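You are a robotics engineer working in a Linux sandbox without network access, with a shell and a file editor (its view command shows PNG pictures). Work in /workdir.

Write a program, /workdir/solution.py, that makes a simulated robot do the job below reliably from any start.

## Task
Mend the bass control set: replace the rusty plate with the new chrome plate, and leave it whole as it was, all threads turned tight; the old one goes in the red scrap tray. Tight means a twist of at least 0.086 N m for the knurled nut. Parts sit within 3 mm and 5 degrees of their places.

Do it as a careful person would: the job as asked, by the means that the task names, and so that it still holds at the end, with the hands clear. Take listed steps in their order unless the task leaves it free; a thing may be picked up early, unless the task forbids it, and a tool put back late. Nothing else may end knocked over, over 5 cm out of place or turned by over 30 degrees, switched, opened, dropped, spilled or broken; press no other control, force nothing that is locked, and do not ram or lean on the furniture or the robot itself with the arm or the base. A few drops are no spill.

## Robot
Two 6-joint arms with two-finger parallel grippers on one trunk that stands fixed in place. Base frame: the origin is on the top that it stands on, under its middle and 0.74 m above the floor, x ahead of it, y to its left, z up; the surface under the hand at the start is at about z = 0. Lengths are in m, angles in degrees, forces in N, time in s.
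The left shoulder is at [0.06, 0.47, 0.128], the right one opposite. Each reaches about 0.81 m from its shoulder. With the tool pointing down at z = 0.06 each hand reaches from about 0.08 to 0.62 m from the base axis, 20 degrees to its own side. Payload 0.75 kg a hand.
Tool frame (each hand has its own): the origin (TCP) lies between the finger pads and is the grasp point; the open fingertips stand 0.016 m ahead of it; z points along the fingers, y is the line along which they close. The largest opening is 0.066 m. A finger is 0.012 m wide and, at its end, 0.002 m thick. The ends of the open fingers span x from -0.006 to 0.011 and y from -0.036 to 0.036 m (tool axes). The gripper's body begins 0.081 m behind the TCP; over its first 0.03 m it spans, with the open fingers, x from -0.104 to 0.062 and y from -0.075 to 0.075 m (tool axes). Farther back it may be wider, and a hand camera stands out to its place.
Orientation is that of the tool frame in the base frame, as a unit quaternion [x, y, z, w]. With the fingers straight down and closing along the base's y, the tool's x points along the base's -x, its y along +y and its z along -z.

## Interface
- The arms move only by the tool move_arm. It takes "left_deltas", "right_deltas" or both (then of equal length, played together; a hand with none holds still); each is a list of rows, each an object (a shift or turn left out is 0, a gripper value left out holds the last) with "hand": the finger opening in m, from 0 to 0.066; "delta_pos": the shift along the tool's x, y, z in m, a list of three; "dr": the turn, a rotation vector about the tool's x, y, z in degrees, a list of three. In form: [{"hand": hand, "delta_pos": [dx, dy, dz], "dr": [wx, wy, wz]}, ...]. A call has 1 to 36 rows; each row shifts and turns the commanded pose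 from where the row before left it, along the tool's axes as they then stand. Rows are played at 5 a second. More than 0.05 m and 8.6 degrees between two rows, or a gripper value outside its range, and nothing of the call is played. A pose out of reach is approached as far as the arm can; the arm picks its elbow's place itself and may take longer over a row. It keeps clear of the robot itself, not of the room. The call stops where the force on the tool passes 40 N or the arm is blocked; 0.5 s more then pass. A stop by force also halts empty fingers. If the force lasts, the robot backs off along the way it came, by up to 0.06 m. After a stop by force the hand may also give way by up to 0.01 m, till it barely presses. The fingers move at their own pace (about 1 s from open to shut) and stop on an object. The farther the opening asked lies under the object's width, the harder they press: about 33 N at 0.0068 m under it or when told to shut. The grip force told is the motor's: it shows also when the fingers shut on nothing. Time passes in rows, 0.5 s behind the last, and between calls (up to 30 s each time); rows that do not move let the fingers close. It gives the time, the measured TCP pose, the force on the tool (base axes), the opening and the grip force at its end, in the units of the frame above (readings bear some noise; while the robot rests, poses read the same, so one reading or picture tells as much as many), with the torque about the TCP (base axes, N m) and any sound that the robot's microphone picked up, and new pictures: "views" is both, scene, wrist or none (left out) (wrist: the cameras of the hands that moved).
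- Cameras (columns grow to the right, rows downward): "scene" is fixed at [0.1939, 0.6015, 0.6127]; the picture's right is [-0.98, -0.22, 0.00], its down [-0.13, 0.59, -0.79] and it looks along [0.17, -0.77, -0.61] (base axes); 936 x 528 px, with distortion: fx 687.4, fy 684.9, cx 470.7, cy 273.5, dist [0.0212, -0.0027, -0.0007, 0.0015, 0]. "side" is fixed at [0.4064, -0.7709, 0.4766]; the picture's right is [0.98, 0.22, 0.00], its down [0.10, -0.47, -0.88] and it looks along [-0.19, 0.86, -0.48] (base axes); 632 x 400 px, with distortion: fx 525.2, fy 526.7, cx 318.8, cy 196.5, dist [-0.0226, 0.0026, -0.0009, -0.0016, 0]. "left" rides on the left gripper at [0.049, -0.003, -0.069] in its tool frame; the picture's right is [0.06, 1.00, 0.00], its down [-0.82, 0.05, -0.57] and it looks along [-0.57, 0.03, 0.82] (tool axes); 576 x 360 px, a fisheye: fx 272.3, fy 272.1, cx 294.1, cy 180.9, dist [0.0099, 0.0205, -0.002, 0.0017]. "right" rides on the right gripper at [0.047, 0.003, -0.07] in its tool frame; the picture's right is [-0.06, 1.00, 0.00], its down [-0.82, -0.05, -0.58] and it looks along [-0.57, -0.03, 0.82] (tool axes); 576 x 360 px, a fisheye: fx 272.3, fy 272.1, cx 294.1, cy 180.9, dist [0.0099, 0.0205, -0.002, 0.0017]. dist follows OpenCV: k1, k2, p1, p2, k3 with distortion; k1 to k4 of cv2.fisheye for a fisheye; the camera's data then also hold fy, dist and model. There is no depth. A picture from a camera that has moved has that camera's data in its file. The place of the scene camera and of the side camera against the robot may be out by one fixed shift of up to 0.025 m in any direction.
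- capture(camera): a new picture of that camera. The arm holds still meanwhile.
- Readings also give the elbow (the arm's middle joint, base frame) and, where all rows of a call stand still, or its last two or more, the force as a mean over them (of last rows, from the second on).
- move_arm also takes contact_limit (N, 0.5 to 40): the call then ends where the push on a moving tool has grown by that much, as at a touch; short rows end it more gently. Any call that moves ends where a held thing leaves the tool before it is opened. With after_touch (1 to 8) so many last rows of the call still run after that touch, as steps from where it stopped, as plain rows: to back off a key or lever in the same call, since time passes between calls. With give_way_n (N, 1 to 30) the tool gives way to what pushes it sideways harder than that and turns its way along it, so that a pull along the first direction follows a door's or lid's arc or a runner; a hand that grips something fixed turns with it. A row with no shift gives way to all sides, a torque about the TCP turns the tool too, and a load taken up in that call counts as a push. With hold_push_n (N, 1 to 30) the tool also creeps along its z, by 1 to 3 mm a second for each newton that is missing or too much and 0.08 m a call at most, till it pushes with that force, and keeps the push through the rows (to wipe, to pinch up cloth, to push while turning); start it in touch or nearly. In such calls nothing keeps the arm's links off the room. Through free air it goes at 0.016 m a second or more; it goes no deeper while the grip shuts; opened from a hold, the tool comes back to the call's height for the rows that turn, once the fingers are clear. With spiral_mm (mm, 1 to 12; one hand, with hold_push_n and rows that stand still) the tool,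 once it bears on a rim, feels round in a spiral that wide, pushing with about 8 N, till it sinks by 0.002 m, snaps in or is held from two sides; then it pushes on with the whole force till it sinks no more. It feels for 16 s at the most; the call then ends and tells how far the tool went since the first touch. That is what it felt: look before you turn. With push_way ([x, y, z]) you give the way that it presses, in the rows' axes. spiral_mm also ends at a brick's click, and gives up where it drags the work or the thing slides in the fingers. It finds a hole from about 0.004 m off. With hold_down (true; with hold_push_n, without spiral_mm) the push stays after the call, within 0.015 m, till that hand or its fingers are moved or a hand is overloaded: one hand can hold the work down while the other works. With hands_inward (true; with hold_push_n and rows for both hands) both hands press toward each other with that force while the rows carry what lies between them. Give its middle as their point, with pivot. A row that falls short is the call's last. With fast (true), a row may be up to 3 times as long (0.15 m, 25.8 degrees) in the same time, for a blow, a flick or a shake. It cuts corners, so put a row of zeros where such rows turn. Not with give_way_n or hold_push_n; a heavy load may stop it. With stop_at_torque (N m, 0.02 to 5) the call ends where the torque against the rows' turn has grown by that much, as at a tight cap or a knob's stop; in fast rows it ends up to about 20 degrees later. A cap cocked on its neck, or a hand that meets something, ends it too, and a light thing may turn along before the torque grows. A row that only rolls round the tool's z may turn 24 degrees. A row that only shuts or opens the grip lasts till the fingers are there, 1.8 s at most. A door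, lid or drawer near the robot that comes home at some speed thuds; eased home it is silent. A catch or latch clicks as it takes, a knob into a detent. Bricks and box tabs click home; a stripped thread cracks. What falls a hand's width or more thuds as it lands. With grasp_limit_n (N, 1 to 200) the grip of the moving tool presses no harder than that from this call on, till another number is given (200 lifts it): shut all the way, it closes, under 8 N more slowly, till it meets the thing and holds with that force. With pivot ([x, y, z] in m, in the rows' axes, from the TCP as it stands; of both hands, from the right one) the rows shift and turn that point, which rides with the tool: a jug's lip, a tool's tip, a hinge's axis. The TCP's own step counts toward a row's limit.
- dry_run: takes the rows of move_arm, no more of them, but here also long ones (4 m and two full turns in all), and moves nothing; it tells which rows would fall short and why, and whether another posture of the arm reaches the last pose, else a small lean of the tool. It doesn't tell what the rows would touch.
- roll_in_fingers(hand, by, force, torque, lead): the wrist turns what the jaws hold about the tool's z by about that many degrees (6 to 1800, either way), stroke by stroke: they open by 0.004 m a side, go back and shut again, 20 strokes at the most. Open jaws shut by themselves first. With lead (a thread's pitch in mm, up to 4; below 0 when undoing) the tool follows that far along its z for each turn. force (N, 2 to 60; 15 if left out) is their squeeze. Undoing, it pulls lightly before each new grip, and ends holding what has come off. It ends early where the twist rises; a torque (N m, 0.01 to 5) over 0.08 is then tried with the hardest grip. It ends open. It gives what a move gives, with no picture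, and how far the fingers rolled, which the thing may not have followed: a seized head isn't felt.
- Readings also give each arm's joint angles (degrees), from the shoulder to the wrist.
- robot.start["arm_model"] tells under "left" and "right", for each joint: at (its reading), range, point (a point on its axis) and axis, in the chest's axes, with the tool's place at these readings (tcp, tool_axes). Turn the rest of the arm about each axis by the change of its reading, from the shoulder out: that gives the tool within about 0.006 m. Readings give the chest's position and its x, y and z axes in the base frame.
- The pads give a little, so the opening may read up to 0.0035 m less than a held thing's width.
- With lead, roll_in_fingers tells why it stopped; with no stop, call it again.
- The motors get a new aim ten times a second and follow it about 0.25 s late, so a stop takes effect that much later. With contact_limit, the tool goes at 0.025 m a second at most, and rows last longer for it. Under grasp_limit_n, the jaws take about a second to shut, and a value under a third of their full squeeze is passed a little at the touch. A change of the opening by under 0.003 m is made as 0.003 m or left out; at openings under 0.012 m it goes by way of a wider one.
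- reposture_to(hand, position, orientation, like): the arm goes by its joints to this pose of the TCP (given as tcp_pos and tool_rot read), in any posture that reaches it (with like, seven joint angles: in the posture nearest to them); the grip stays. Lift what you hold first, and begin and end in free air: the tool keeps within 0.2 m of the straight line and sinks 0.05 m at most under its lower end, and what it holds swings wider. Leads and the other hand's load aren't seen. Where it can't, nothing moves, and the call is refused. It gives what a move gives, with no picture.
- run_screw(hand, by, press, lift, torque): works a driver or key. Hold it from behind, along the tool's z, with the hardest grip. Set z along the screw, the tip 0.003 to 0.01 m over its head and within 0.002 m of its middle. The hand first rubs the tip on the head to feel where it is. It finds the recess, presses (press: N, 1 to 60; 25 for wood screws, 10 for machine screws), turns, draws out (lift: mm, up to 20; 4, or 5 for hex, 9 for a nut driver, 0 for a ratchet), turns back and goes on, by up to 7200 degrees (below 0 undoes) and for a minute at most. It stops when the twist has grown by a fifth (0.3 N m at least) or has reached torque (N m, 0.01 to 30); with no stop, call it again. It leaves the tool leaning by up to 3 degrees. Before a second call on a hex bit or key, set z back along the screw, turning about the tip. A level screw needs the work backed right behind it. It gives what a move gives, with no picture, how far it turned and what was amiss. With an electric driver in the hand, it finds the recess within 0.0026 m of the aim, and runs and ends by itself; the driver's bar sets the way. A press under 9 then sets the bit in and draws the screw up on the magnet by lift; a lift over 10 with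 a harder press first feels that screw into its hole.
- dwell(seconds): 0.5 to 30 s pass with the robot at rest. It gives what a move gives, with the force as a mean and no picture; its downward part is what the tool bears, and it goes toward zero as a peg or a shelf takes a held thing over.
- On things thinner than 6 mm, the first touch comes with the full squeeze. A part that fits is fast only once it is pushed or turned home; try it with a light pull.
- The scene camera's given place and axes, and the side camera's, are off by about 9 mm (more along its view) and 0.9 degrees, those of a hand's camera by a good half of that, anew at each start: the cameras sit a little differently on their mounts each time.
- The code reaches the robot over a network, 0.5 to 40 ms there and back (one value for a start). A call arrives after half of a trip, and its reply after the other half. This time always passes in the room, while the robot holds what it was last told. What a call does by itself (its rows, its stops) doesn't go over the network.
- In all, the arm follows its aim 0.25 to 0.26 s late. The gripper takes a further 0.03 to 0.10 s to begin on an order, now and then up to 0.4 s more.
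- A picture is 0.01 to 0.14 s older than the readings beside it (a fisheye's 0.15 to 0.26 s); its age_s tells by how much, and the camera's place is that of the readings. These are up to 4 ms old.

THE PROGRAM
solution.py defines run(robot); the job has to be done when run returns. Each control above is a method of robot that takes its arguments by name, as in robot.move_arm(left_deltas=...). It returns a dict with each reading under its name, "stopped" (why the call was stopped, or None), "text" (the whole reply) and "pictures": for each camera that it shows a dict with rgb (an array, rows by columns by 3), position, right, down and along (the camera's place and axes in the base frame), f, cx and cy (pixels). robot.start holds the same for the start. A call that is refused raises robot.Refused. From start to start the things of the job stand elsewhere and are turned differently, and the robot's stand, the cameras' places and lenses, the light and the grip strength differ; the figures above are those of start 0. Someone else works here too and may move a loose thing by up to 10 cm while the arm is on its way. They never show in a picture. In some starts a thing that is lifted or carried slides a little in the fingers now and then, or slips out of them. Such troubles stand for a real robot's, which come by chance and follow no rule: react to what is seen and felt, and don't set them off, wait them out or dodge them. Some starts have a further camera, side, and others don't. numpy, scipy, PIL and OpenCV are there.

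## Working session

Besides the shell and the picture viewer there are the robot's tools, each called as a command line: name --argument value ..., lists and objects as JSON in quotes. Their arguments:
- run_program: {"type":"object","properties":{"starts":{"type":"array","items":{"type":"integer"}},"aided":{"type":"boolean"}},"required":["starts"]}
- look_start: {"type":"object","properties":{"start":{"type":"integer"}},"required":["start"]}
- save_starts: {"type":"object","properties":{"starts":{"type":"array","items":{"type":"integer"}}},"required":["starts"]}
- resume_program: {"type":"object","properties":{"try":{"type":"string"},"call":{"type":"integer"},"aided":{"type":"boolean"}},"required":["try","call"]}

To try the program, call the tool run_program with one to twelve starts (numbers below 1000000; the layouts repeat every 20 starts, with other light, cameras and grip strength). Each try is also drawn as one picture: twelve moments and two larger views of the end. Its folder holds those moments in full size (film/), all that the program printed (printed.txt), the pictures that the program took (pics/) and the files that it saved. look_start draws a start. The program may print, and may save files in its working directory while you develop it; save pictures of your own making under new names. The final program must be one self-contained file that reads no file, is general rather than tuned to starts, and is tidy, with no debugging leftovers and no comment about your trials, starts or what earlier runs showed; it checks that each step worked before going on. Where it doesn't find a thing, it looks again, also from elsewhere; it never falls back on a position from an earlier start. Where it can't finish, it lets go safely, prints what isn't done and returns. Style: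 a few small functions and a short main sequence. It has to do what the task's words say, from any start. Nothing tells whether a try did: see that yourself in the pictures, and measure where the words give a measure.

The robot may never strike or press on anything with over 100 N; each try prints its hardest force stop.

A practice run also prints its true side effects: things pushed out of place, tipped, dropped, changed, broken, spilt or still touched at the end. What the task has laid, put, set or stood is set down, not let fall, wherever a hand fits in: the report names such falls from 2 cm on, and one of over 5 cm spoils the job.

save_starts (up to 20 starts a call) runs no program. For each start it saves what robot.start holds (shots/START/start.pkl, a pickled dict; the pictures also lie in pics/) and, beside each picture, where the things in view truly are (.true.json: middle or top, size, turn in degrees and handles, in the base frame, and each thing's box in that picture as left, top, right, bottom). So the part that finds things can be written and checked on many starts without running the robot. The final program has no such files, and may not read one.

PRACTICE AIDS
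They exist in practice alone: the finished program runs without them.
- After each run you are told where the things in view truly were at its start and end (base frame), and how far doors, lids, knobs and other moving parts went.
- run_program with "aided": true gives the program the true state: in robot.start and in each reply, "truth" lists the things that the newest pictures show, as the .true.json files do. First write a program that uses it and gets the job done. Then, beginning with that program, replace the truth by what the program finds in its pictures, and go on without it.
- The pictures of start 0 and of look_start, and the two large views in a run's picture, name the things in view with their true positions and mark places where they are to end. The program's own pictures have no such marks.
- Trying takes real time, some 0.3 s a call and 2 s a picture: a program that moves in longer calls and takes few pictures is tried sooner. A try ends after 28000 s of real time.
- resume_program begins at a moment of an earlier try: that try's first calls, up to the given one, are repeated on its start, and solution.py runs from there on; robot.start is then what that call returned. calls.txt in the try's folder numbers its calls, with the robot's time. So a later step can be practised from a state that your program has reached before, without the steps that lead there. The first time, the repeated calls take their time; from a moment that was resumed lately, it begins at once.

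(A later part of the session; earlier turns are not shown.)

run_program --starts '[78,79,80,81,82,83,84,85,86,87,88,89]'

```text
start 78: the program ran to its end; ended at 2044 s after 2151 calls; force stops 0; side effects: none; picture: runs/059_start78/film.png
truly, at the start (base frame, m): chrome plate middle [0.378, 0.251, 0.019], turned 19.0 degrees; knurled nut middle [0.366, 0.112, 0.039], turned -90.0 degrees; dome knob middle [0.366, 0.112, 0.053], turned -90.0 degrees; knurled nut middle [0.366, 0.06, 0.039], turned -90.0 degrees; dome knob middle [0.366, 0.06, 0.053], turned -90.0 degrees; knurled nut middle [0.366, 0.008, 0.039], turned -90.0 degrees; dome knob middle [0.366, 0.008, 0.053], turned -90.0 degrees; rusty plate middle [0.366, 0.06, 0.035], turned -90.0 degrees; red scrap tray top [0.299, -0.156, 0.004], turned -62.0 degrees; scrap tray middle [0.299, -0.156, 0.014], turned -62.0 degrees; plate rest middle [0.378, 0.251, 0.009], turned -71.0 degrees; leaflet middle [0.601, 0.04, 0.133], turned -88.0 degrees; keeper bar middle [0.351, -0.38, 0.018], turned -90.0 degrees; ferrite bar middle [0.296, -0.38, 0.018], turned -90.0 degrees; keeper bar middle [0.406, -0.38, 0.018], turned -90.0 degrees; ribbed board middle [0.351, -0.38, 0.007], turned -90.0 degrees
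truly, at the end (base frame, m): chrome plate middle [0.366, 0.061, 0.035], turned -90.0 degrees; knurled nut middle [0.366, 0.112, 0.039], turned 117.0 degrees; dome knob middle [0.366, 0.112, 0.053], turned -90.0 degrees; knurled nut middle [0.366, 0.06, 0.039], turned 167.0 degrees; dome knob middle [0.366, 0.06, 0.053], turned -91.0 degrees; knurled nut middle [0.366, 0.008, 0.039], turned 156.0 degrees; dome knob middle [0.366, 0.008, 0.053], turned -91.0 degrees; rusty plate middle [0.299, -0.154, 0.005], turned -153.0 degrees; red scrap tray top [0.301, -0.158, 0.004], turned -62.0 degrees; ferrite bar middle [0.296, -0.38, 0.018], turned -90.0 degrees; keeper bar middle [0.351, -0.38, 0.018], turned -90.0 degrees; ribbed board middle [0.351, -0.38, 0.007], turned -90.0 degrees; keeper bar middle [0.406, -0.38, 0.018], turned -90.0 degrees; pickup base middle [0.291, -0.56, 0.023], turned -90.0 degrees; plate rest middle [0.378, 0.252, 0.009], turned -71.0 degrees; scrap tray middle [0.301, -0.158, 0.014], turned -62.0 degrees
The chrome plate is fitted, its nuts are tight, the knobs are on and the rusty plate is in the tray.
calls 2151 real 1456

start 79: the program ran to its end; ended at 2006 s after 2170 calls; force stops 0; side effects: none; picture: runs/059_start79/film.png
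truly, at the start (base frame, m): chrome plate middle [0.144, 0.18, 0.019], turned 5.0 degrees; knurled nut middle [0.266, 0.062, 0.039], turned -90.0 degrees; dome knob middle [0.266, 0.062, 0.053], turned -90.0 degrees; knurled nut middle [0.266, 0.01, 0.039], turned -90.0 degrees; dome knob middle [0.266, 0.01, 0.053], turned -90.0 degrees; knurled nut middle [0.266, -0.042, 0.039], turned -90.0 degrees; dome knob middle [0.266, -0.042, 0.053], turned -90.0 degrees; rusty plate middle [0.266, 0.01, 0.035], turned -90.0 degrees; red scrap tray top [0.217, -0.156, 0.004], turned -120.0 degrees; leaflet middle [0.48, 0.039, 0.133], turned -84.0 degrees; scrap tray middle [0.217, -0.156, 0.014], turned -120.0 degrees; plate rest middle [0.144, 0.18, 0.009], turned -85.0 degrees; keeper bar middle [0.306, -0.43, 0.018], turned -90.0 degrees; keeper bar middle [0.251, -0.43, 0.018], turned -90.0 degrees; ribbed board middle [0.251, -0.43, 0.007], turned -90.0 degrees; ferrite bar middle [0.196, -0.43, 0.018], turned -90.0 degrees
truly, at the end (base frame, m): chrome plate middle [0.266, 0.01, 0.035], turned -91.0 degrees; knurled nut middle [0.266, 0.062, 0.039], turned 148.0 degrees; dome knob middle [0.266, 0.062, 0.053], turned -91.0 degrees; knurled nut middle [0.266, 0.01, 0.039], turned 123.0 degrees; dome knob middle [0.266, 0.01, 0.053], turned -90.0 degrees; knurled nut middle [0.266, -0.042, 0.039], turned 140.0 degrees; dome knob middle [0.266, -0.042, 0.053], turned -90.0 degrees; rusty plate middle [0.218, -0.156, 0.005], turned -31.0 degrees; red scrap tray top [0.217, -0.156, 0.004], turned -120.0 degrees; keeper bar middle [0.251, -0.43, 0.018], turned -90.0 degrees; ferrite bar middle [0.196, -0.43, 0.018], turned -90.0 degrees; keeper bar middle [0.306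, -0.43, 0.018], turned -90.0 degrees; ribbed board middle [0.251, -0.43, 0.007], turned -90.0 degrees; scrap tray middle [0.217, -0.156, 0.014], turned -120.0 degrees; plate rest middle [0.144, 0.18, 0.009], turned -85.0 degrees; pickup shell middle [0.311, -0.61, 0.011], turned -90.0 degrees
The chrome plate is fitted, its nuts are tight, the knobs are on and the rusty plate is in the tray.
calls 2170 real 1442

start 80: the program ran to its end; ended at 2124 s after 2242 calls; force stops 0; side effects: none; picture: runs/059_start80/film.png
truly, at the start (base frame, m): chrome plate middle [0.268, 0.137, 0.019], turned -23.0 degrees; knurled nut middle [0.366, 0.012, 0.039], turned -90.0 degrees; dome knob middle [0.366, 0.012, 0.053], turned -90.0 degrees; knurled nut middle [0.366, -0.04, 0.039], turned -90.0 degrees; dome knob middle [0.366, -0.04, 0.053], turned -90.0 degrees; knurled nut middle [0.366, -0.092, 0.039], turned -90.0 degrees; dome knob middle [0.366, -0.092, 0.053], turned -90.0 degrees; rusty plate middle [0.366, -0.04, 0.035], turned -90.0 degrees; red scrap tray top [0.318, -0.256, 0.004], turned -88.0 degrees; plate rest middle [0.268, 0.137, 0.009], turned -113.0 degrees; scrap tray middle [0.318, -0.256, 0.014], turned -88.0 degrees; leaflet middle [0.608, 0.036, 0.133], turned -94.0 degrees; ferrite bar middle [0.296, -0.48, 0.018], turned -90.0 degrees; keeper bar middle [0.351, -0.48, 0.018], turned -90.0 degrees; ribbed board middle [0.351, -0.48, 0.007], turned -90.0 degrees; keeper bar middle [0.406, -0.48, 0.018], turned -90.0 degrees
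truly, at the end (base frame, m): chrome plate middle [0.366, -0.04, 0.035], turned -90.0 degrees; knurled nut middle [0.366, 0.012, 0.039], turned 164.0 degrees; dome knob middle [0.366, 0.012, 0.053], turned -90.0 degrees; knurled nut middle [0.366, -0.04, 0.039], turned 141.0 degrees; dome knob middle [0.366, -0.04, 0.053], turned -89.0 degrees; knurled nut middle [0.366, -0.092, 0.039], turned 127.0 degrees; dome knob middle [0.366, -0.092, 0.053], turned -90.0 degrees; rusty plate middle [0.319, -0.252, 0.005], turned -179.0 degrees; red scrap tray top [0.319, -0.256, 0.004], turned -88.0 degrees; ferrite bar middle [0.296, -0.48, 0.018], turned -90.0 degrees; keeper bar middle [0.351, -0.48, 0.018], turned -90.0 degrees; scrap tray middle [0.319, -0.256, 0.014], turned -88.0 degrees; ribbed board middle [0.351, -0.48, 0.007], turned -90.0 degrees; keeper bar middle [0.406, -0.48, 0.018], turned -90.0 degrees; plate rest middle [0.268, 0.137, 0.009], turned -113.0 degrees; pickup base middle [0.291, -0.66, 0.023], turned -90.0 degrees
1574 nut does not stand under han; The chrome plate is fitted, its nuts are tight, the knobs are on and the rusty plate is in the tray.
calls 2242 real 1504

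start 81: the program ran to its end; ended at 2085 s after 2183 calls; force stops 0; side effects: none; picture: runs/059_start81/film.png
truly, at the start (base frame, m): chrome plate middle [0.405, 0.202, 0.019], turned 32.0 degrees; knurled nut middle [0.316, 0.062, 0.039], turned -90.0 degrees; dome knob middle [0.316, 0.062, 0.053], turned -90.0 degrees; knurled nut middle [0.316, 0.01, 0.039], turned -90.0 degrees; dome knob middle [0.316, 0.01, 0.053], turned -90.0 degrees; knurled nut middle [0.316, -0.042, 0.039], turned -90.0 degrees; dome knob middle [0.316, -0.042, 0.053], turned -90.0 degrees; rusty plate middle [0.316, 0.01, 0.035], turned -90.0 degrees; red scrap tray top [0.223, -0.042, 0.004], turned 5.0 degrees; leaflet middle [0.492, -0.111, 0.133], turned -82.0 degrees; scrap tray middle [0.223, -0.042, 0.014], turned 5.0 degrees; plate rest middle [0.405, 0.202, 0.009], turned -58.0 degrees; keeper bar middle [0.356, -0.43, 0.018], turned -90.0 degrees; keeper bar middle [0.301, -0.43, 0.018], turned -90.0 degrees; ribbed board middle [0.301, -0.43, 0.007], turned -90.0 degrees; ferrite bar middle [0.246, -0.43, 0.018], turned -90.0 degrees
truly, at the end (base frame, m): chrome plate middle [0.316, 0.011, 0.035], turned -91.0 degrees; knurled nut middle [0.316, 0.062, 0.039], turned 153.0 degrees; dome knob middle [0.316, 0.062, 0.053], turned -89.0 degrees; knurled nut middle [0.316, 0.01, 0.039], turned 150.0 degrees; dome knob middle [0.316, 0.01, 0.053], turned -93.0 degrees; knurled nut middle [0.316, -0.042, 0.039], turned 143.0 degrees; dome knob middle [0.316, -0.042, 0.053], turned -88.0 degrees; rusty plate middle [0.222, -0.044, 0.005], turned -84.0 degrees; red scrap tray top [0.221, -0.045, 0.004], turned 4.0 degrees; ferrite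 bar middle [0.246, -0.43, 0.018], turned -90.0 degrees; keeper bar middle [0.301, -0.43, 0.018], turned -90.0 degrees; ribbed board middle [0.301, -0.43, 0.007], turned -90.0 degrees; keeper bar middle [0.356, -0.43, 0.018], turned -90.0 degrees; pickup base middle [0.241, -0.61, 0.023], turned -90.0 degrees; plate rest middle [0.405, 0.202, 0.009], turned -58.0 degrees; pickup shell middle [0.361, -0.61, 0.011], turned -90.0 degrees
The chrome plate is fitted, its nuts are tight, the knobs are on and the rusty plate is in the tray.
calls 2183 real 1472

start 82: the program ran to its end; ended at 2449 s after 2807 calls; force stops 0; side effects: none; picture: runs/059_start82/film.png
truly, at the start (base frame, m): chrome plate middle [0.242, 0.136, 0.019], turned -10.0 degrees; knurled nut middle [0.366, 0.112, 0.039], turned -90.0 degrees; dome knob middle [0.366, 0.112, 0.053], turned -90.0 degrees; knurled nut middle [0.366, 0.06, 0.039], turned -90.0 degrees; dome knob middle [0.366, 0.06, 0.053], turned -90.0 degrees; knurled nut middle [0.366, 0.008, 0.039], turned -90.0 degrees; dome knob middle [0.366, 0.008, 0.053], turned -90.0 degrees; rusty plate middle [0.366, 0.06, 0.035], turned -90.0 degrees; red scrap tray top [0.34, -0.152, 0.004], turned -96.0 degrees; plate rest middle [0.242, 0.136, 0.009], turned -100.0 degrees; scrap tray middle [0.34, -0.152, 0.014], turned -96.0 degrees; leaflet middle [0.588, 0.034, 0.133], turned -89.0 degrees; keeper bar middle [0.351, -0.38, 0.018], turned -90.0 degrees; ferrite bar middle [0.296, -0.38, 0.018], turned -90.0 degrees; keeper bar middle [0.406, -0.38, 0.018], turned -90.0 degrees; ribbed board middle [0.351, -0.38, 0.007], turned -90.0 degrees
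truly, at the end (base frame, m): chrome plate middle [0.366, 0.06, 0.035], turned -90.0 degrees; knurled nut middle [0.366, 0.112, 0.039], turned 119.0 degrees; dome knob middle [0.366, 0.194, 0.009], turned -90.0 degrees; knurled nut middle [0.366, 0.06, 0.039], turned 69.0 degrees; dome knob middle [0.295, 0.06, 0.009], turned -89.0 degrees; knurled nut middle [0.301, -0.048, 0.003], turned 112.0 degrees; dome knob middle [0.297, -0.006, 0.009], turned -90.0 degrees; rusty plate middle [0.341, -0.161, 0.005], turned 172.0 degrees; red scrap tray top [0.34, -0.155, 0.004], turned -96.0 degrees; ferrite bar middle [0.296, -0.38, 0.018], turned -90.0 degrees; keeper bar middle [0.351, -0.38, 0.018], turned -90.0 degrees; ribbed board middle [0.351, -0.38, 0.007], turned -90.0 degrees; keeper bar middle [0.406, -0.38, 0.018], turned -90.0 degrees; pickup base middle [0.291, -0.56, 0.023], turned -90.0 degrees; pickup shell middle [0.411, -0.56, 0.011], turned -90.0 degrees; plate rest middle [0.242, 0.136, 0.009], turned -100.0 degrees
1619 this grip does not bring nut; 1748 this grip does not bring nut; 1871 this grip does not bring nut; 1999 this grip does not bring nut; 2121 this grip does not bring nut; 2244 this grip does not bring nut; 2367 this grip does not bring nut; 2493 this grip does not bring nut; 2628 this grip does not bring nut; 2767 this grip does not bring nut; Stopped, as this grip does not bring the nut to its shaft. Not done: fit and tighten nut 1; push knob 1 on; push knob 2 on; push knob 3 on.
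calls 2807 real 1657

start 83: the program ran to its end; ended at 2073 s after 2132 calls; force stops 0; side effects: none; picture: runs/059_start83/film.png
truly, at the start (base frame, m): chrome plate middle [0.34, 0.235, 0.019], turned -22.0 degrees; knurled nut middle [0.316, 0.062, 0.039], turned -90.0 degrees; dome knob middle [0.316, 0.062, 0.053], turned -90.0 degrees; knurled nut middle [0.316, 0.01, 0.039], turned -90.0 degrees; dome knob middle [0.316, 0.01, 0.053], turned -90.0 degrees; knurled nut middle [0.316, -0.042, 0.039], turned -90.0 degrees; dome knob middle [0.316, -0.042, 0.053], turned -90.0 degrees; rusty plate middle [0.316, 0.01, 0.035], turned -90.0 degrees; red scrap tray top [0.362, -0.218, 0.004], turned -111.0 degrees; plate rest middle [0.34, 0.235, 0.009], turned -112.0 degrees; scrap tray middle [0.362, -0.218, 0.014], turned -111.0 degrees; leaflet middle [0.562, 0.09, 0.133], turned -93.0 degrees; keeper bar middle [0.356, -0.43, 0.018], turned -90.0 degrees; keeper bar middle [0.301, -0.43, 0.018], turned -90.0 degrees; ribbed board middle [0.301, -0.43, 0.007], turned -90.0 degrees; ferrite bar middle [0.246, -0.43, 0.018], turned -90.0 degrees
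truly, at the end (base frame, m): chrome plate middle [0.316, 0.011, 0.035], turned -90.0 degrees; knurled nut middle [0.316, 0.062, 0.039], turned 113.0 degrees; dome knob middle [0.316, 0.062, 0.053], turned -90.0 degrees; knurled nut middle [0.316, 0.01, 0.039], turned 118.0 degrees; dome knob middle [0.316, 0.01, 0.053], turned -92.0 degrees; knurled nut middle [0.316, -0.042, 0.039], turned 135.0 degrees; dome knob middle [0.316, -0.042, 0.053], turned -88.0 degrees; rusty plate middle [0.363, -0.219, 0.005], turned 156.0 degrees; red scrap tray top [0.362, -0.22, 0.004], turned -111.0 degrees; ferrite bar middle [0.246, -0.43, 0.018], turned -90.0 degrees; keeper bar middle [0.301, -0.43, 0.018], turned -90.0 degrees; ribbed board middle [0.301, -0.43, 0.007], turned -90.0 degrees; keeper bar middle [0.356, -0.43, 0.018], turned -90.0 degrees; plate rest middle [0.34, 0.235, 0.009], turned -112.0 degrees; scrap tray middle [0.362, -0.22, 0.014], turned -111.0 degrees; pickup base middle [0.241, -0.61, 0.023], turned -90.0 degrees
The chrome plate is fitted, its nuts are tight, the knobs are on and the rusty plate is in the tray.
calls 2132 real 1459

start 84: the program ran to its end; ended at 2151 s after 2346 calls; force stops 0; side effects: none; picture: runs/059_start84/film.png
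truly, at the start (base frame, m): chrome plate middle [0.296, 0.291, 0.019], turned -29.0 degrees; knurled nut middle [0.266, 0.112, 0.039], turned -90.0 degrees; dome knob middle [0.266, 0.112, 0.053], turned -90.0 degrees; knurled nut middle [0.266, 0.06, 0.039], turned -90.0 degrees; dome knob middle [0.266, 0.06, 0.053], turned -90.0 degrees; knurled nut middle [0.266, 0.008, 0.039], turned -90.0 degrees; dome knob middle [0.266, 0.008, 0.053], turned -90.0 degrees; rusty plate middle [0.266, 0.06, 0.035], turned -90.0 degrees; red scrap tray top [0.298, -0.105, 0.004], turned 82.0 degrees; scrap tray middle [0.298, -0.105, 0.014], turned 82.0 degrees; leaflet middle [0.549, 0.128, 0.133], turned -90.0 degrees; plate rest middle [0.296, 0.291, 0.009], turned -119.0 degrees; keeper bar middle [0.306, -0.38, 0.018], turned -90.0 degrees; keeper bar middle [0.251, -0.38, 0.018], turned -90.0 degrees; ribbed board middle [0.251, -0.38, 0.007], turned -90.0 degrees; ferrite bar middle [0.196, -0.38, 0.018], turned -90.0 degrees
truly, at the end (base frame, m): chrome plate middle [0.266, 0.061, 0.035], turned -90.0 degrees; knurled nut middle [0.266, 0.112, 0.039], turned 160.0 degrees; dome knob middle [0.266, 0.112, 0.053], turned -95.0 degrees; knurled nut middle [0.266, 0.06, 0.039], turned 157.0 degrees; dome knob middle [0.266, 0.06, 0.053], turned -90.0 degrees; knurled nut middle [0.266, 0.008, 0.039], turned 146.0 degrees; dome knob middle [0.266, 0.008, 0.053], turned -91.0 degrees; rusty plate middle [0.296, -0.1, 0.005], turned 175.0 degrees; red scrap tray top [0.299, -0.106, 0.004], turned 82.0 degrees; keeper bar middle [0.251, -0.38, 0.018], turned -90.0 degrees; ferrite bar middle [0.196, -0.38, 0.018], turned -90.0 degrees; keeper bar middle [0.306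, -0.38, 0.018], turned -90.0 degrees; ribbed board middle [0.251, -0.38, 0.007], turned -90.0 degrees; plate rest middle [0.296, 0.291, 0.009], turned -119.0 degrees; pickup base middle [0.191, -0.56, 0.023], turned -90.0 degrees; pickup shell middle [0.311, -0.56, 0.011], turned -90.0 degrees
2175 this grip does not bring kno; The chrome plate is fitted, its nuts are tight, the knobs are on and the rusty plate is in the tray.
calls 2346 real 1515

start 85: the program ran to its end; ended at 2161 s after 2220 calls; force stops 0; side effects: none; picture: runs/059_start85/film.png
truly, at the start (base frame, m): chrome plate middle [0.319, 0.135, 0.019], turned -33.0 degrees; knurled nut middle [0.266, 0.012, 0.039], turned -90.0 degrees; dome knob middle [0.266, 0.012, 0.053], turned -90.0 degrees; knurled nut middle [0.266, -0.04, 0.039], turned -90.0 degrees; dome knob middle [0.266, -0.04, 0.053], turned -90.0 degrees; knurled nut middle [0.266, -0.092, 0.039], turned -90.0 degrees; dome knob middle [0.266, -0.092, 0.053], turned -90.0 degrees; rusty plate middle [0.266, -0.04, 0.035], turned -90.0 degrees; red scrap tray top [0.227, -0.277, 0.004], turned -87.0 degrees; plate rest middle [0.319, 0.135, 0.009], turned -123.0 degrees; leaflet middle [0.529, -0.047, 0.133], turned -86.0 degrees; scrap tray middle [0.227, -0.277, 0.014], turned -87.0 degrees; keeper bar middle [0.306, -0.48, 0.018], turned -90.0 degrees; keeper bar middle [0.251, -0.48, 0.018], turned -90.0 degrees; ribbed board middle [0.251, -0.48, 0.007], turned -90.0 degrees; ferrite bar middle [0.196, -0.48, 0.018], turned -90.0 degrees
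truly, at the end (base frame, m): chrome plate middle [0.266, -0.04, 0.035], turned -90.0 degrees; knurled nut middle [0.266, 0.012, 0.039], turned -133.0 degrees; dome knob middle [0.266, 0.012, 0.053], turned -90.0 degrees; knurled nut middle [0.266, -0.04, 0.039], turned 62.0 degrees; dome knob middle [0.266, -0.04, 0.053], turned -89.0 degrees; knurled nut middle [0.266, -0.092, 0.039], turned 138.0 degrees; dome knob middle [0.266, -0.092, 0.053], turned -90.0 degrees; rusty plate middle [0.229, -0.272, 0.005], turned -177.0 degrees; red scrap tray top [0.227, -0.276, 0.004], turned -87.0 degrees; keeper bar middle [0.251, -0.48, 0.018], turned -90.0 degrees; ferrite bar middle [0.196, -0.48, 0.018], turned -90.0 degrees; scrap tray middle [0.227, -0.276, 0.014], turned -87.0 degrees; keeper bar middle [0.306, -0.48, 0.018], turned -90.0 degrees; ribbed board middle [0.251, -0.48, 0.007], turned -90.0 degrees; plate rest middle [0.318, 0.135, 0.009], turned -123.0 degrees; pickup base middle [0.191, -0.66, 0.023], turned -90.0 degrees
The chrome plate is fitted, its nuts are tight, the knobs are on and the rusty plate is in the tray.
calls 2220 real 1509

start 86: the program ran to its end; ended at 2015 s after 2120 calls; force stops 0; side effects: none; picture: runs/059_start86/film.png
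truly, at the start (base frame, m): chrome plate middle [0.331, 0.147, 0.019], turned -19.0 degrees; knurled nut middle [0.316, 0.012, 0.039], turned -90.0 degrees; dome knob middle [0.316, 0.012, 0.053], turned -90.0 degrees; knurled nut middle [0.316, -0.04, 0.039], turned -90.0 degrees; dome knob middle [0.316, -0.04, 0.053], turned -90.0 degrees; knurled nut middle [0.316, -0.092, 0.039], turned -90.0 degrees; dome knob middle [0.316, -0.092, 0.053], turned -90.0 degrees; rusty plate middle [0.316, -0.04, 0.035], turned -90.0 degrees; red scrap tray top [0.292, -0.256, 0.004], turned -88.0 degrees; plate rest middle [0.331, 0.147, 0.009], turned -109.0 degrees; scrap tray middle [0.292, -0.256, 0.014], turned -88.0 degrees; leaflet middle [0.598, -0.103, 0.133], turned -91.0 degrees; keeper bar middle [0.356, -0.48, 0.018], turned -90.0 degrees; keeper bar middle [0.301, -0.48, 0.018], turned -90.0 degrees; ribbed board middle [0.301, -0.48, 0.007], turned -90.0 degrees; ferrite bar middle [0.246, -0.48, 0.018], turned -90.0 degrees
truly, at the end (base frame, m): chrome plate middle [0.316, -0.039, 0.035], turned -90.0 degrees; knurled nut middle [0.316, 0.012, 0.039], turned 160.0 degrees; dome knob middle [0.316, 0.012, 0.053], turned -90.0 degrees; knurled nut middle [0.316, -0.04, 0.039], turned 137.0 degrees; dome knob middle [0.316, -0.04, 0.053], turned -91.0 degrees; knurled nut middle [0.316, -0.092, 0.039], turned 141.0 degrees; dome knob middle [0.316, -0.092, 0.053], turned -89.0 degrees; rusty plate middle [0.296, -0.254, 0.005], turned -177.0 degrees; red scrap tray top [0.294, -0.257, 0.004], turned -88.0 degrees; ferrite bar middle [0.246, -0.48, 0.018], turned -90.0 degrees; keeper bar middle [0.301, -0.48, 0.018], turned -90.0 degrees; ribbed board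 middle [0.301, -0.48, 0.007], turned -90.0 degrees; scrap tray middle [0.294, -0.257, 0.014], turned -88.0 degrees; keeper bar middle [0.356, -0.48, 0.018], turned -90.0 degrees; plate rest middle [0.331, 0.147, 0.009], turned -109.0 degrees; pickup base middle [0.241, -0.66, 0.023], turned -90.0 degrees
The chrome plate is fitted, its nuts are tight, the knobs are on and the rusty plate is in the tray.
calls 2120 real 1440

start 87: the program ran to its end; ended at 2132 s after 2243 calls; force stops 0; side effects: none; picture: runs/059_start87/film.png
truly, at the start (base frame, m): chrome plate middle [0.222, 0.254, 0.019], turned 7.0 degrees; knurled nut middle [0.266, 0.112, 0.039], turned -90.0 degrees; dome knob middle [0.266, 0.112, 0.053], turned -90.0 degrees; knurled nut middle [0.266, 0.06, 0.039], turned -90.0 degrees; dome knob middle [0.266, 0.06, 0.053], turned -90.0 degrees; knurled nut middle [0.266, 0.008, 0.039], turned -90.0 degrees; dome knob middle [0.266, 0.008, 0.053], turned -90.0 degrees; rusty plate middle [0.266, 0.06, 0.035], turned -90.0 degrees; red scrap tray top [0.156, -0.04, 0.004], turned -166.0 degrees; plate rest middle [0.222, 0.254, 0.009], turned -83.0 degrees; scrap tray middle [0.156, -0.04, 0.014], turned -166.0 degrees; leaflet middle [0.522, -0.043, 0.133], turned -97.0 degrees; keeper bar middle [0.306, -0.38, 0.018], turned -90.0 degrees; keeper bar middle [0.251, -0.38, 0.018], turned -90.0 degrees; ribbed board middle [0.251, -0.38, 0.007], turned -90.0 degrees; ferrite bar middle [0.196, -0.38, 0.018], turned -90.0 degrees
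truly, at the end (base frame, m): chrome plate middle [0.266, 0.061, 0.035], turned -90.0 degrees; knurled nut middle [0.266, 0.112, 0.039], turned 160.0 degrees; dome knob middle [0.266, 0.112, 0.053], turned -91.0 degrees; knurled nut middle [0.266, 0.06, 0.039], turned 157.0 degrees; dome knob middle [0.266, 0.06, 0.053], turned -114.0 degrees; knurled nut middle [0.266, 0.008, 0.039], turned 154.0 degrees; dome knob middle [0.266, 0.008, 0.053], turned -89.0 degrees; rusty plate middle [0.156, -0.038, 0.005], turned -75.0 degrees; red scrap tray top [0.155, -0.037, 0.004], turned -166.0 degrees; keeper bar middle [0.251, -0.38, 0.018], turned -90.0 degrees; ferrite bar middle [0.196, -0.38, 0.018], turned -90.0 degrees; keeper bar middle [0.306, -0.38, 0.018], turned -90.0 degrees; ribbed board middle [0.251, -0.38, 0.007], turned -90.0 degrees; plate rest middle [0.222, 0.255, 0.009], turned -83.0 degrees; pickup base middle [0.191, -0.56, 0.023], turned -90.0 degrees; pickup shell middle [0.311, -0.56, 0.011], turned -90.0 degrees
2092 knob does not stand under ha; The chrome plate is fitted, its nuts are tight, the knobs are on and the rusty plate is in the tray.
calls 2243 real 1533

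start 88: the program ran to its end; ended at 2029 s after 2163 calls; force stops 0; side effects: none; picture: runs/059_start88/film.png
truly, at the start (base frame, m): chrome plate middle [0.245, 0.131, 0.019], turned 15.0 degrees; knurled nut middle [0.366, 0.112, 0.039], turned -90.0 degrees; dome knob middle [0.366, 0.112, 0.053], turned -90.0 degrees; knurled nut middle [0.366, 0.06, 0.039], turned -90.0 degrees; dome knob middle [0.366, 0.06, 0.053], turned -90.0 degrees; knurled nut middle [0.366, 0.008, 0.039], turned -90.0 degrees; dome knob middle [0.366, 0.008, 0.053], turned -90.0 degrees; rusty plate middle [0.366, 0.06, 0.035], turned -90.0 degrees; red scrap tray top [0.282, -0.167, 0.004], turned -58.0 degrees; scrap tray middle [0.282, -0.167, 0.014], turned -58.0 degrees; plate rest middle [0.245, 0.131, 0.009], turned -75.0 degrees; keeper bar middle [0.351, -0.38, 0.018], turned -90.0 degrees; ferrite bar middle [0.296, -0.38, 0.018], turned -90.0 degrees; ribbed board middle [0.351, -0.38, 0.007], turned -90.0 degrees; keeper bar middle [0.406, -0.38, 0.018], turned -90.0 degrees; leaflet middle [0.631, 0.032, 0.133], turned -86.0 degrees
truly, at the end (base frame, m): chrome plate middle [0.366, 0.061, 0.035], turned -90.0 degrees; knurled nut middle [0.366, 0.112, 0.039], turned 75.0 degrees; dome knob middle [0.366, 0.112, 0.053], turned -90.0 degrees; knurled nut middle [0.366, 0.06, 0.039], turned 166.0 degrees; dome knob middle [0.366, 0.06, 0.053], turned -91.0 degrees; knurled nut middle [0.366, 0.008, 0.039], turned 106.0 degrees; dome knob middle [0.366, 0.008, 0.053], turned -91.0 degrees; rusty plate middle [0.283, -0.168, 0.005], turned 33.0 degrees; red scrap tray top [0.285, -0.169, 0.004], turned -59.0 degrees; ferrite bar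 middle [0.296, -0.38, 0.018], turned -90.0 degrees; keeper bar middle [0.351, -0.38, 0.018], turned -90.0 degrees; ribbed board middle [0.351, -0.38, 0.007], turned -90.0 degrees; keeper bar middle [0.406, -0.38, 0.018], turned -90.0 degrees; pickup base middle [0.291, -0.56, 0.023], turned -90.0 degrees; scrap tray middle [0.285, -0.169, 0.014], turned -59.0 degrees; pickup shell middle [0.411, -0.56, 0.011], turned -90.0 degrees
The chrome plate is fitted, its nuts are tight, the knobs are on and the rusty plate is in the tray.
calls 2163 real 1440

start 89: the program ran to its end; ended at 2027 s after 2143 calls; force stops 0; side effects: none; picture: runs/059_start89/film.png
truly, at the start (base frame, m): chrome plate middle [0.267, 0.197, 0.019], turned 3.0 degrees; knurled nut middle [0.366, 0.112, 0.039], turned -90.0 degrees; dome knob middle [0.366, 0.112, 0.053], turned -90.0 degrees; knurled nut middle [0.366, 0.06, 0.039], turned -90.0 degrees; dome knob middle [0.366, 0.06, 0.053], turned -90.0 degrees; knurled nut middle [0.366, 0.008, 0.039], turned -90.0 degrees; dome knob middle [0.366, 0.008, 0.053], turned -90.0 degrees; rusty plate middle [0.366, 0.06, 0.035], turned -90.0 degrees; red scrap tray top [0.255, -0.15, 0.004], turned -95.0 degrees; plate rest middle [0.267, 0.197, 0.009], turned -87.0 degrees; scrap tray middle [0.255, -0.15, 0.014], turned -95.0 degrees; leaflet middle [0.623, 0.011, 0.133], turned -84.0 degrees; keeper bar middle [0.351, -0.38, 0.018], turned -90.0 degrees; ferrite bar middle [0.296, -0.38, 0.018], turned -90.0 degrees; keeper bar middle [0.406, -0.38, 0.018], turned -90.0 degrees; ribbed board middle [0.351, -0.38, 0.007], turned -90.0 degrees
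truly, at the end (base frame, m): chrome plate middle [0.366, 0.061, 0.035], turned -90.0 degrees; knurled nut middle [0.366, 0.112, 0.039], turned 118.0 degrees; dome knob middle [0.366, 0.112, 0.053], turned -91.0 degrees; knurled nut middle [0.366, 0.06, 0.039], turned 167.0 degrees; dome knob middle [0.366, 0.06, 0.053], turned -90.0 degrees; knurled nut middle [0.366, 0.008, 0.039], turned 156.0 degrees; dome knob middle [0.366, 0.008, 0.053], turned -91.0 degrees; rusty plate middle [0.253, -0.149, 0.005], turned 174.0 degrees; red scrap tray top [0.254, -0.153, 0.004], turned -95.0 degrees; ferrite bar middle [0.296, -0.38, 0.018], turned -90.0 degrees; keeper bar middle [0.351, -0.38, 0.018], turned -90.0 degrees; ribbed board middle [0.351, -0.38, 0.007], turned -90.0 degrees; keeper bar middle [0.406, -0.38, 0.018], turned -90.0 degrees; pickup base middle [0.291, -0.56, 0.023], turned -90.0 degrees; plate rest middle [0.267, 0.197, 0.009], turned -87.0 degrees; pickup shell middle [0.411, -0.56, 0.011], turned -90.0 degrees
The chrome plate is fitted, its nuts are tight, the knobs are on and the rusty plate is in the tray.
calls 2143 real 1450
```

```bash
cd /workdir && awk '$1>=1500 && $1<=1880' runs/059_start82/trace.txt | grep -v ' roll ' | cut -c1-200 | head -120
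```

```text
1526     grasp True l tip [370.1  66.9  37.9] F [  9. -13.   0.] w 15.0
1549     glide True miss [-0.6  0.7 -0.1  1.1  0.7  0.1] l tip [369.7  70.6  58.2] F [ 2. -2. -5.] w 25.7
1550 >> fit_nut nut14.9
1550   >> carry nut14.9
1550     >> pick_up nut14.9
1553       >> hover
1558         find nut r30 [290.7 -48.1   0. ] [0.  0.  0.3] d [-0.8  0.8] s 0.77
1561       >> hover
1565         find nut r30 [290.7 -48.1   0. ] [ 0.  0. -0.] d [0. 0.] s 0.80
1578       glide True miss [ 0.1 -1.5  0.8 -0.1 -0.3 -0.1] r tip [290.9 -49.7  35.8] F [2. 4. 3.] w 34.0
1580       find nut r8 [289.9 -48.1   0. ] [ 0.  0. -0.] d [-0.8  0. ] s 0.90
1580       fit_outline [289.9 -48.4  -0. ] [-0.  0. -0.] d [ 0.  -0.3 -0.  -0.   0.  -0. ] q 0.56
1589       glide True miss [-0.7 -2.4 -0.9 -0.7  0.1  0. ] r tip [289.2 -50.9   4.1] F [ -4. -11.   1.] w 34.0
1593       glide False miss [-0.6 -0.2  9.9 -0.7  0.1  0. ] r tip [289.3 -48.7   2.9] F [ -9. -17.   8.] w 33.0
1593       touch 2.9
1604       glide True miss [-0.9  0.5  0.7  0.1 -0.4  0.1] r tip [289.2 -47.8   1.9] F [1. 2. 4.] w 34.0
1609       grasp True r tip [289.8 -49.3   1.4] F [-1. -2.  1.] w 14.7
1617       glide True miss [-0.5 -2.2 -0.2 -1.4  0.7  0.1] r tip [289.1 -51.9  11.2] F [-1. -1. -6.] w 14.7
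1619       fit_outline [ 4.5 -0.3 17.4] [ 0. -0. -0.] d [ 1.7 -0.3 -0.   0.  -0.  -0. ] q 0.54
1619     >> start_nut nut14.9
1619       !! start_nut Trouble('this grip does not bring the nut to its shaft')
1619 >> back_off
1619   >> park nut14.9
1647     glide True miss [ 0.1  1.5 -0.6  0.6 -0.3  0.2] r tip [304.  -43.1   5.8] F [0. 2. 4.] w 14.7
1652     glide False miss [-0.6  0.2  6.9  0.4 -0.1  0. ] r tip [303.3 -44.4   1.3] F [-2. -1.  7.] w 14.7
1652     touch -0.1
1670     glide True miss [-0.5 -1.7  0.1 -1.   0.6  0.1] r tip [303.3 -44.9  21.4] F [-0. -1. -6.] w 33.7
1671     >> hover
1676       find nut r30 [304.2 -43.2   0. ] [ 0.  0. -0.] d [2.4 1.6] s 0.82
1676 >> fit_nut nut14.9
1676   >> carry nut14.9
1676     >> pick_up nut14.9
1677       >> hover
1682         find nut r30 [305.  -43.2   0. ] [ 0.  0. -0.] d [0.8 0. ] s 0.75
1685       >> hover
1689         find nut r30 [304.2 -43.2   0. ] [ 0.  0. -0.] d [-0.8  0. ] s 0.79
1703       glide True miss [ 0.1  0.  -0.2  0.2  0.1  0. ] r tip [304.2 -43.1  34.8] F [0. 3. 3.] w 33.7
1705       find nut r8 [303.4 -43.2   0. ] [ 0.  0. -0.] d [-0.8  0. ] s 0.79
1705       fit_outline [302.8 -43.3  -0. ] [ 0. -0. -0.] d [-0.5 -0.1 -0.   0.  -0.   0. ] q 0.52
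1715       glide True miss [-0.6 -0.1  0.1  0.   0.2 -0.1] r tip [302.2 -43.3   5.1] F [ 1. -0.  3.] w 33.7
1720       glide False miss [-0.6  0.3  6.8  0.   0.3  0.1] r tip [302.2 -42.9  -0.2] F [-1. -1.  8.] w 33.3
1720       touch -0.2
1732       glide True miss [0.  0.6 0.4 0.2 0.1 0. ] r tip [302.8 -42.6   1.6] F [-1.  1.  3.] w 33.7
1737       grasp True r tip [302.3 -43.3   1. ] F [1. 3. 1.] w 14.7
1746       glide True miss [-0.2 -1.7  0.1 -1.3  0.7  0.1] r tip [301.9 -45.4  11.2] F [-1. -2. -6.] w 14.7
1748       fit_outline [ 2.4 -0.1 17. ] [0. 0. 0.] d [-0.1 -0.1  0.   0.   0.   0. ] q 0.57
1748     >> start_nut nut14.9
1748       !! start_nut Trouble('this grip does not bring the nut to its shaft')
1748 >> back_off
1748   >> park nut14.9
1776     glide True miss [ 0.4 -0.5 -0.4  0.6 -0.7 -0.5] r tip [302.4 -45.3   5.6] F [1. 3. 4.] w 14.7
1779     glide False miss [ 0.  -0.7  7.4  0.6 -0.6  0.1] r tip [301.9 -45.5   1.4] F [2. 7. 8.] w 14.7
1779     touch 0.4
1795     glide True miss [-0.5 -2.  -0.3 -1.5  0.7 -0.1] r tip [302.4 -45.8  21.4] F [-0.  2. -5.] w 33.7
1796     >> hover
1801       find nut r30 [304.9 -44.    0. ] [0.  0.  0.1] d [2.4 1.6] s 0.84
1801 >> fit_nut nut14.9
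1801   >> carry nut14.9
1801     >> pick_up nut14.9
1802       >> hover
1807         find nut r30 [304.9 -44.    0. ] [0.  0.  0.1] d [0. 0.] s 0.85
1810       >> hover
1814         find nut r30 [304.9 -44.    0. ] [ 0.  0. -0.] d [0. 0.] s 0.81
1829       glide True miss [-0.2 -1.2 -1.1 -0.1  0.1 -0.2] r tip [304.7 -45.2  33.9] F [2. 2. 4.] w 33.7
1831       find nut r8 [304.1 -44.    0. ] [ 0.  0. -0.] d [-0.8  0. ] s 0.78
1831       fit_outline [304.1 -43.7   0. ] [ 0. -0. -0.] d [-0.   0.3  0.   0.  -0.   0. ] q 0.56
1841       glide True miss [-0.6  0.2 -0.2 -0.1  0.1  0.1] r tip [303.4 -43.5   4.8] F [0. 2. 4.] w 33.7
1846       glide False miss [-0.5  0.3  7.1 -0.1  0.1  0.2] r tip [303.5 -43.4   0.1] F [-2. -3.  8.] w 33.4
1846       touch 0.1
1856       glide True miss [ 0.7  0.3  0.3 -0.1  0.1 -0.2] r tip [304.7 -43.4   1.5] F [ 0. -0.  3.] w 33.7
1861       grasp True r tip [304.9 -43.   -0. ] F [ 0.  2. -1.] w 14.7
1869       glide True miss [-0.6 -1.6  0.8 -1.   0.7  0. ] r tip [304.1 -44.9  10.8] F [-0. -0. -6.] w 14.7
1871       fit_outline [ 4.  -0.3 16. ] [ 0. -0. -0.] d [ 0.3 -0.3 -0.   0.  -0.  -0. ] q 0.61
1871     >> start_nut nut14.9
1871       !! start_nut Trouble('this grip does not bring the nut to its shaft')
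1871 >> back_off
1871   >> park nut14.9
```

```bash
cd /workdir && awk '$1>=2040 && $1<=2290' runs/059_start84/trace.txt | grep -v ' roll \|glide\|fit_base\|correct' | cut -c1-160 | head -70; echo; grep -n ">> park\|find nut r30" runs/059_start82/trace.txt | head -14 | cut -c1-140
```

```text
2056     touch 0.9
2064     [move_arm] heard: snap
2064     press dz 6.0 l tip [270.1  69.8  46. ] F [ 0.  4. 19.] w 18.7
2080 >> carry knob120.9
2080   >> pick_up knob120.9
2081     >> hover
2086       find knob r30 [190.7  88.8   0. ] [0.  0.  1.1] d [ -4.8 -29.6] s -0.50
2086       >> search
2101         find knob r140 [121.9  67.2   0. ] [0.  0.  1.1] d [-73.6 -51.2] s 0.89
2102       [dry] left hand would fall short: row 1, 2 (row 1: the arm would meet the robot's body; short by 0.058 m and 0.0 degrees; no clear posture reaches th
2107       find knob r30 [126.7  71.2   0. ] [0.  0.  1.1] d [4.8 4. ] s 0.98
2110     [dry] left hand would fall short: row 1, 2 (row 1: the arm would meet the robot's body; short by 0.004 m and 8.0 degrees; no clear posture reaches the 
2111     [dry] left hand would fall short: row 1, 2 (row 1: the arm would meet the robot's body; short by 0.004 m and 18.0 degrees; no clear posture reaches the
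2112     [dry] left hand would fall short: row 1, 2 (row 1: the arm would meet the robot's body; short by 0.004 m and 16.0 degrees; no clear posture reaches the
2113     [dry] left hand would fall short: row 2, 3 (row 2: the arm would meet the robot's body; short by 0.004 m and 29.0 degrees; no clear posture reaches the
2114     [dry] left hand would fall short: row 1, 2 (row 1: the arm would meet the robot's body; short by 0.004 m and 31.0 degrees; no clear posture reaches the
2115     >> hover
2119       find knob r30 [126.7  70.4   0. ] [0.  0.  1.3] d [ 0.  -0.8] s 0.97
2136     find knob r8 [126.7  70.4   0. ] [0.  0.  1.3] d [0. 0.] s 0.96
2136     fit_outline [125.9  70.9  -0. ] [ 0.  -0.   1.3] d [-0.7  0.5 -0.   0.  -0.  -0. ] q 0.94
2149     touch 1.4
2165     grasp True l tip [125.9  71.8   2.8] F [-1.  3.  1.] w 18.7
2175     fit_outline [ 2.1  0.2 18.7] [ -0. -16.  -0.] d [-0.1  0.2  0.  -0.  -0.  -0. ] q 0.88
2175   >> push_knob knob120.9
2175     !! push_knob Trouble('this grip does not bring the knob to its shaft')
2175 >> back_off
2175   >> park knob120.9
2208     touch 0.7
2224     >> hover
2229       find knob r30 [198.5 118.4   0. ] [0.  0.  1.3] d [ 1.6 -0.8] s 0.98
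2229 >> carry knob120.9
2229   >> pick_up knob120.9
2230     >> hover
2235       find knob r30 [198.5 118.4   0. ] [0.  0.  1.3] d [0. 0.] s 0.98
2238     >> hover
2242       find knob r30 [198.5 118.4   0. ] [0.  0.  1.3] d [0. 0.] s 0.99
2259     find knob r8 [198.5 118.4   0. ] [0.  0.  1.3] d [0. 0.] s 0.92
2259     fit_outline [198.2 118.6  -0. ] [-0.  -0.   1.3] d [-0.3  0.2 -0.  -0.  -0.  -0. ] q 1.00
2274     touch -0.9
2290     grasp True l tip [198.  119.2   1.2] F [ 1. -2.  0.] w 18.7

34: 102   >> park knob14.9
51: 194   >> park knob66.9
68: 284   >> park knob118.9
105: 435   >> park nut118.9
111: 490       find nut r30 [316.  190.4   0. ] [ 0.   0.  -0.2] d [1.6 0. ] s 0.86
142: 589   >> park nut66.9
148: 643       find nut r30 [273.   33.9   0. ] [ 0.  0. -0.] d [ 2.4 -0.8] s 0.87
179: 742   >> park nut14.9
186: 800       find nut r30 [291.5 -48.9   0. ] [0.  0.  0.3] d [ 0.  -3.2] s 0.88
232:1021         find nut r30 [315.2 189.6   0. ] [ 0.   0.  -0.2] d [-0.8 -0.8] s 0.89
234:1028         find nut r30 [315.2 189.6   0. ] [ 0.  0. -0.] d [0. 0.] s 0.88
316:1273         find nut r30 [273.8  34.7   0. ] [ 0.  0. -0.] d [0.8 0.8] s 0.88
318:1280         find nut r30 [273.8  34.7   0. ] [ 0.  0. -0.] d [0. 0.] s 0.89
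402:1558         find nut r30 [290.7 -48.1   0. ] [0.  0.  0.3] d [-0.8  0.8] s 0.77
```

```bash
cd /workdir && cat ed.py; cat exp/drop2.py | head -60; cat mkindex.py; ls exp
```

```text
def sub(f,a,b,n=1):
    f='/workdir/'+f
    s=open(f).read(); assert s.count(a)>=1,(f,a); assert n==0 or s.count(a)==n,(f,a,s.count(a)); open(f,'w').write(s.replace(a,b))
def between(f,a,b,new):
    f='/workdir/'+f
    s=open(f).read(); i=s.index(a); j=s.index(b,i) if b else len(s); open(f,'w').write(s[:i]+new+s[j:])

def resume(robot):
    idx=_pk.load(open('/workdir/index.pkl','rb')); r=robot.dwell(seconds=0.5)
    def d(v): return abs(v[1]-r['time'])*1e-4+(norm(np.array(v[2])-r['left_tcp_pos'])+norm(np.array(v[3])-r['right_tcp_pos']) if v[2] else 0.01)
    (run,n),v=min(idx.items(),key=lambda kv:d(kv[1]))
    b=restore(robot,run,n)
    for p in b.knobs+b.nuts+[b.rusty,b.chrome]: vars(p).setdefault('over_seat',False)
    return b,v[0],run
def tell(robot,arm,name,near=None):
    robot.dwell(seconds=1.5)
    T=robot.capture(camera='scene').get('truth',[])+robot.capture(camera=arm.side).get('truth',[])
    L=[(mm(np.array(c)-near).round().astype(int).tolist(),int(t['tilt'])) for c,t in {tuple(t['centre']):t for t in T if t['name'].endswith(name)}.items()]
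    old=tell.last.get(name,[]); L.sort(key=lambda x:norm(np.array(x[0][:2])))
    return L[:1]
tell.last={}
PLAN={}
_play=Arm.play
def _play2(arm,rows,aim,**o):
    if PLAN.get('s') and arm.held:
        rows=[dict(r) for r in rows]
        for i,r in enumerate(rows):
            PLAN['s'][0]-=norm(np.array(r.get('delta_pos',[0,0,0.])))
            if PLAN['s'][0]<0:
                name=arm.held.kind.name; del PLAN['s'][0]
                r['hand']=min(arm['gripper_width']+0.007,0.066); rest=rows[i+1:i+3]; rest+=[{}]*(2-len(rest))
                arm.note(arm.robot.move_arm(**{arm.side+'_deltas':(rows[:i+1]+rest)[-36:]},**o)); arm.aim=arm.read.nudged(-arm.sag)
                tip=arm.tool.outer([GRIP_X,0,TIP])
                m=('DROP',arm.robot.n,name,int(tip[2]*1e3),*tell(arm.robot,arm,name,tip*[1,1,0])); print(*m); tr(*m)
                return _play(arm,[{'hand':0},{},{}],arm.aim)
    return _play(arm,rows,aim,**o)
Arm.play=_play2
def with_drops(bench,drops,first=0,last=None):
    for i,(name,*step) in list(enumerate(steps(bench)))[first:last]:
        PLAN['s']=[s*MM for s in drops.get(i,[])]
        persist(bench,*step)
    PLAN.clear(); bench.arm.retire()
import glob,pickle,sys,os
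idx=pickle.load(open('index.pkl','rb')) if os.path.exists('index.pkl') else {}
for run in sorted(glob.glob('runs/%s_start*'%sys.argv[1])):
    D=pickle.load(open(run+'/log.pkl','rb')); name=run.split('/')[1]
    tops=[(int(l.split()[0]),l.split()[2]) for l in open(run+'/trace.txt') if l[5:7]=='>>'][1:]
    by={l['n']:l for l in D['log']}
    for i,(n,w) in enumerate(tops):
        m=n
        while by[m]['name'] in ('dry_run','capture'): m-=1
        r=by[m]['r']; idx[(name,n)]=(i,r.get('time'),tuple(r.get('left_tcp_pos',())),tuple(r.get('right_tcp_pos',())))
    print(name,' '.join('%d'%n for n,w in tops))
pickle.dump(idx,open('index.pkl','wb'))
base.py
drop1.py
drop2.py
drop3.py
drop4.py
drop5.py
e2.py
e3.py
e4.py
e5.py
e6.py
e7.py
flow.py
gain.py
go.py
harness.py
m1.py
m10.py
m11.py
m12.py
m2.py
m3.py
m4.py
m5.py
m6.py
m7.py
m8.py
m9.py
mover.py
near.py
queue.txt
s1.py
x1.py
x2.py
x3.py
x4.py
```

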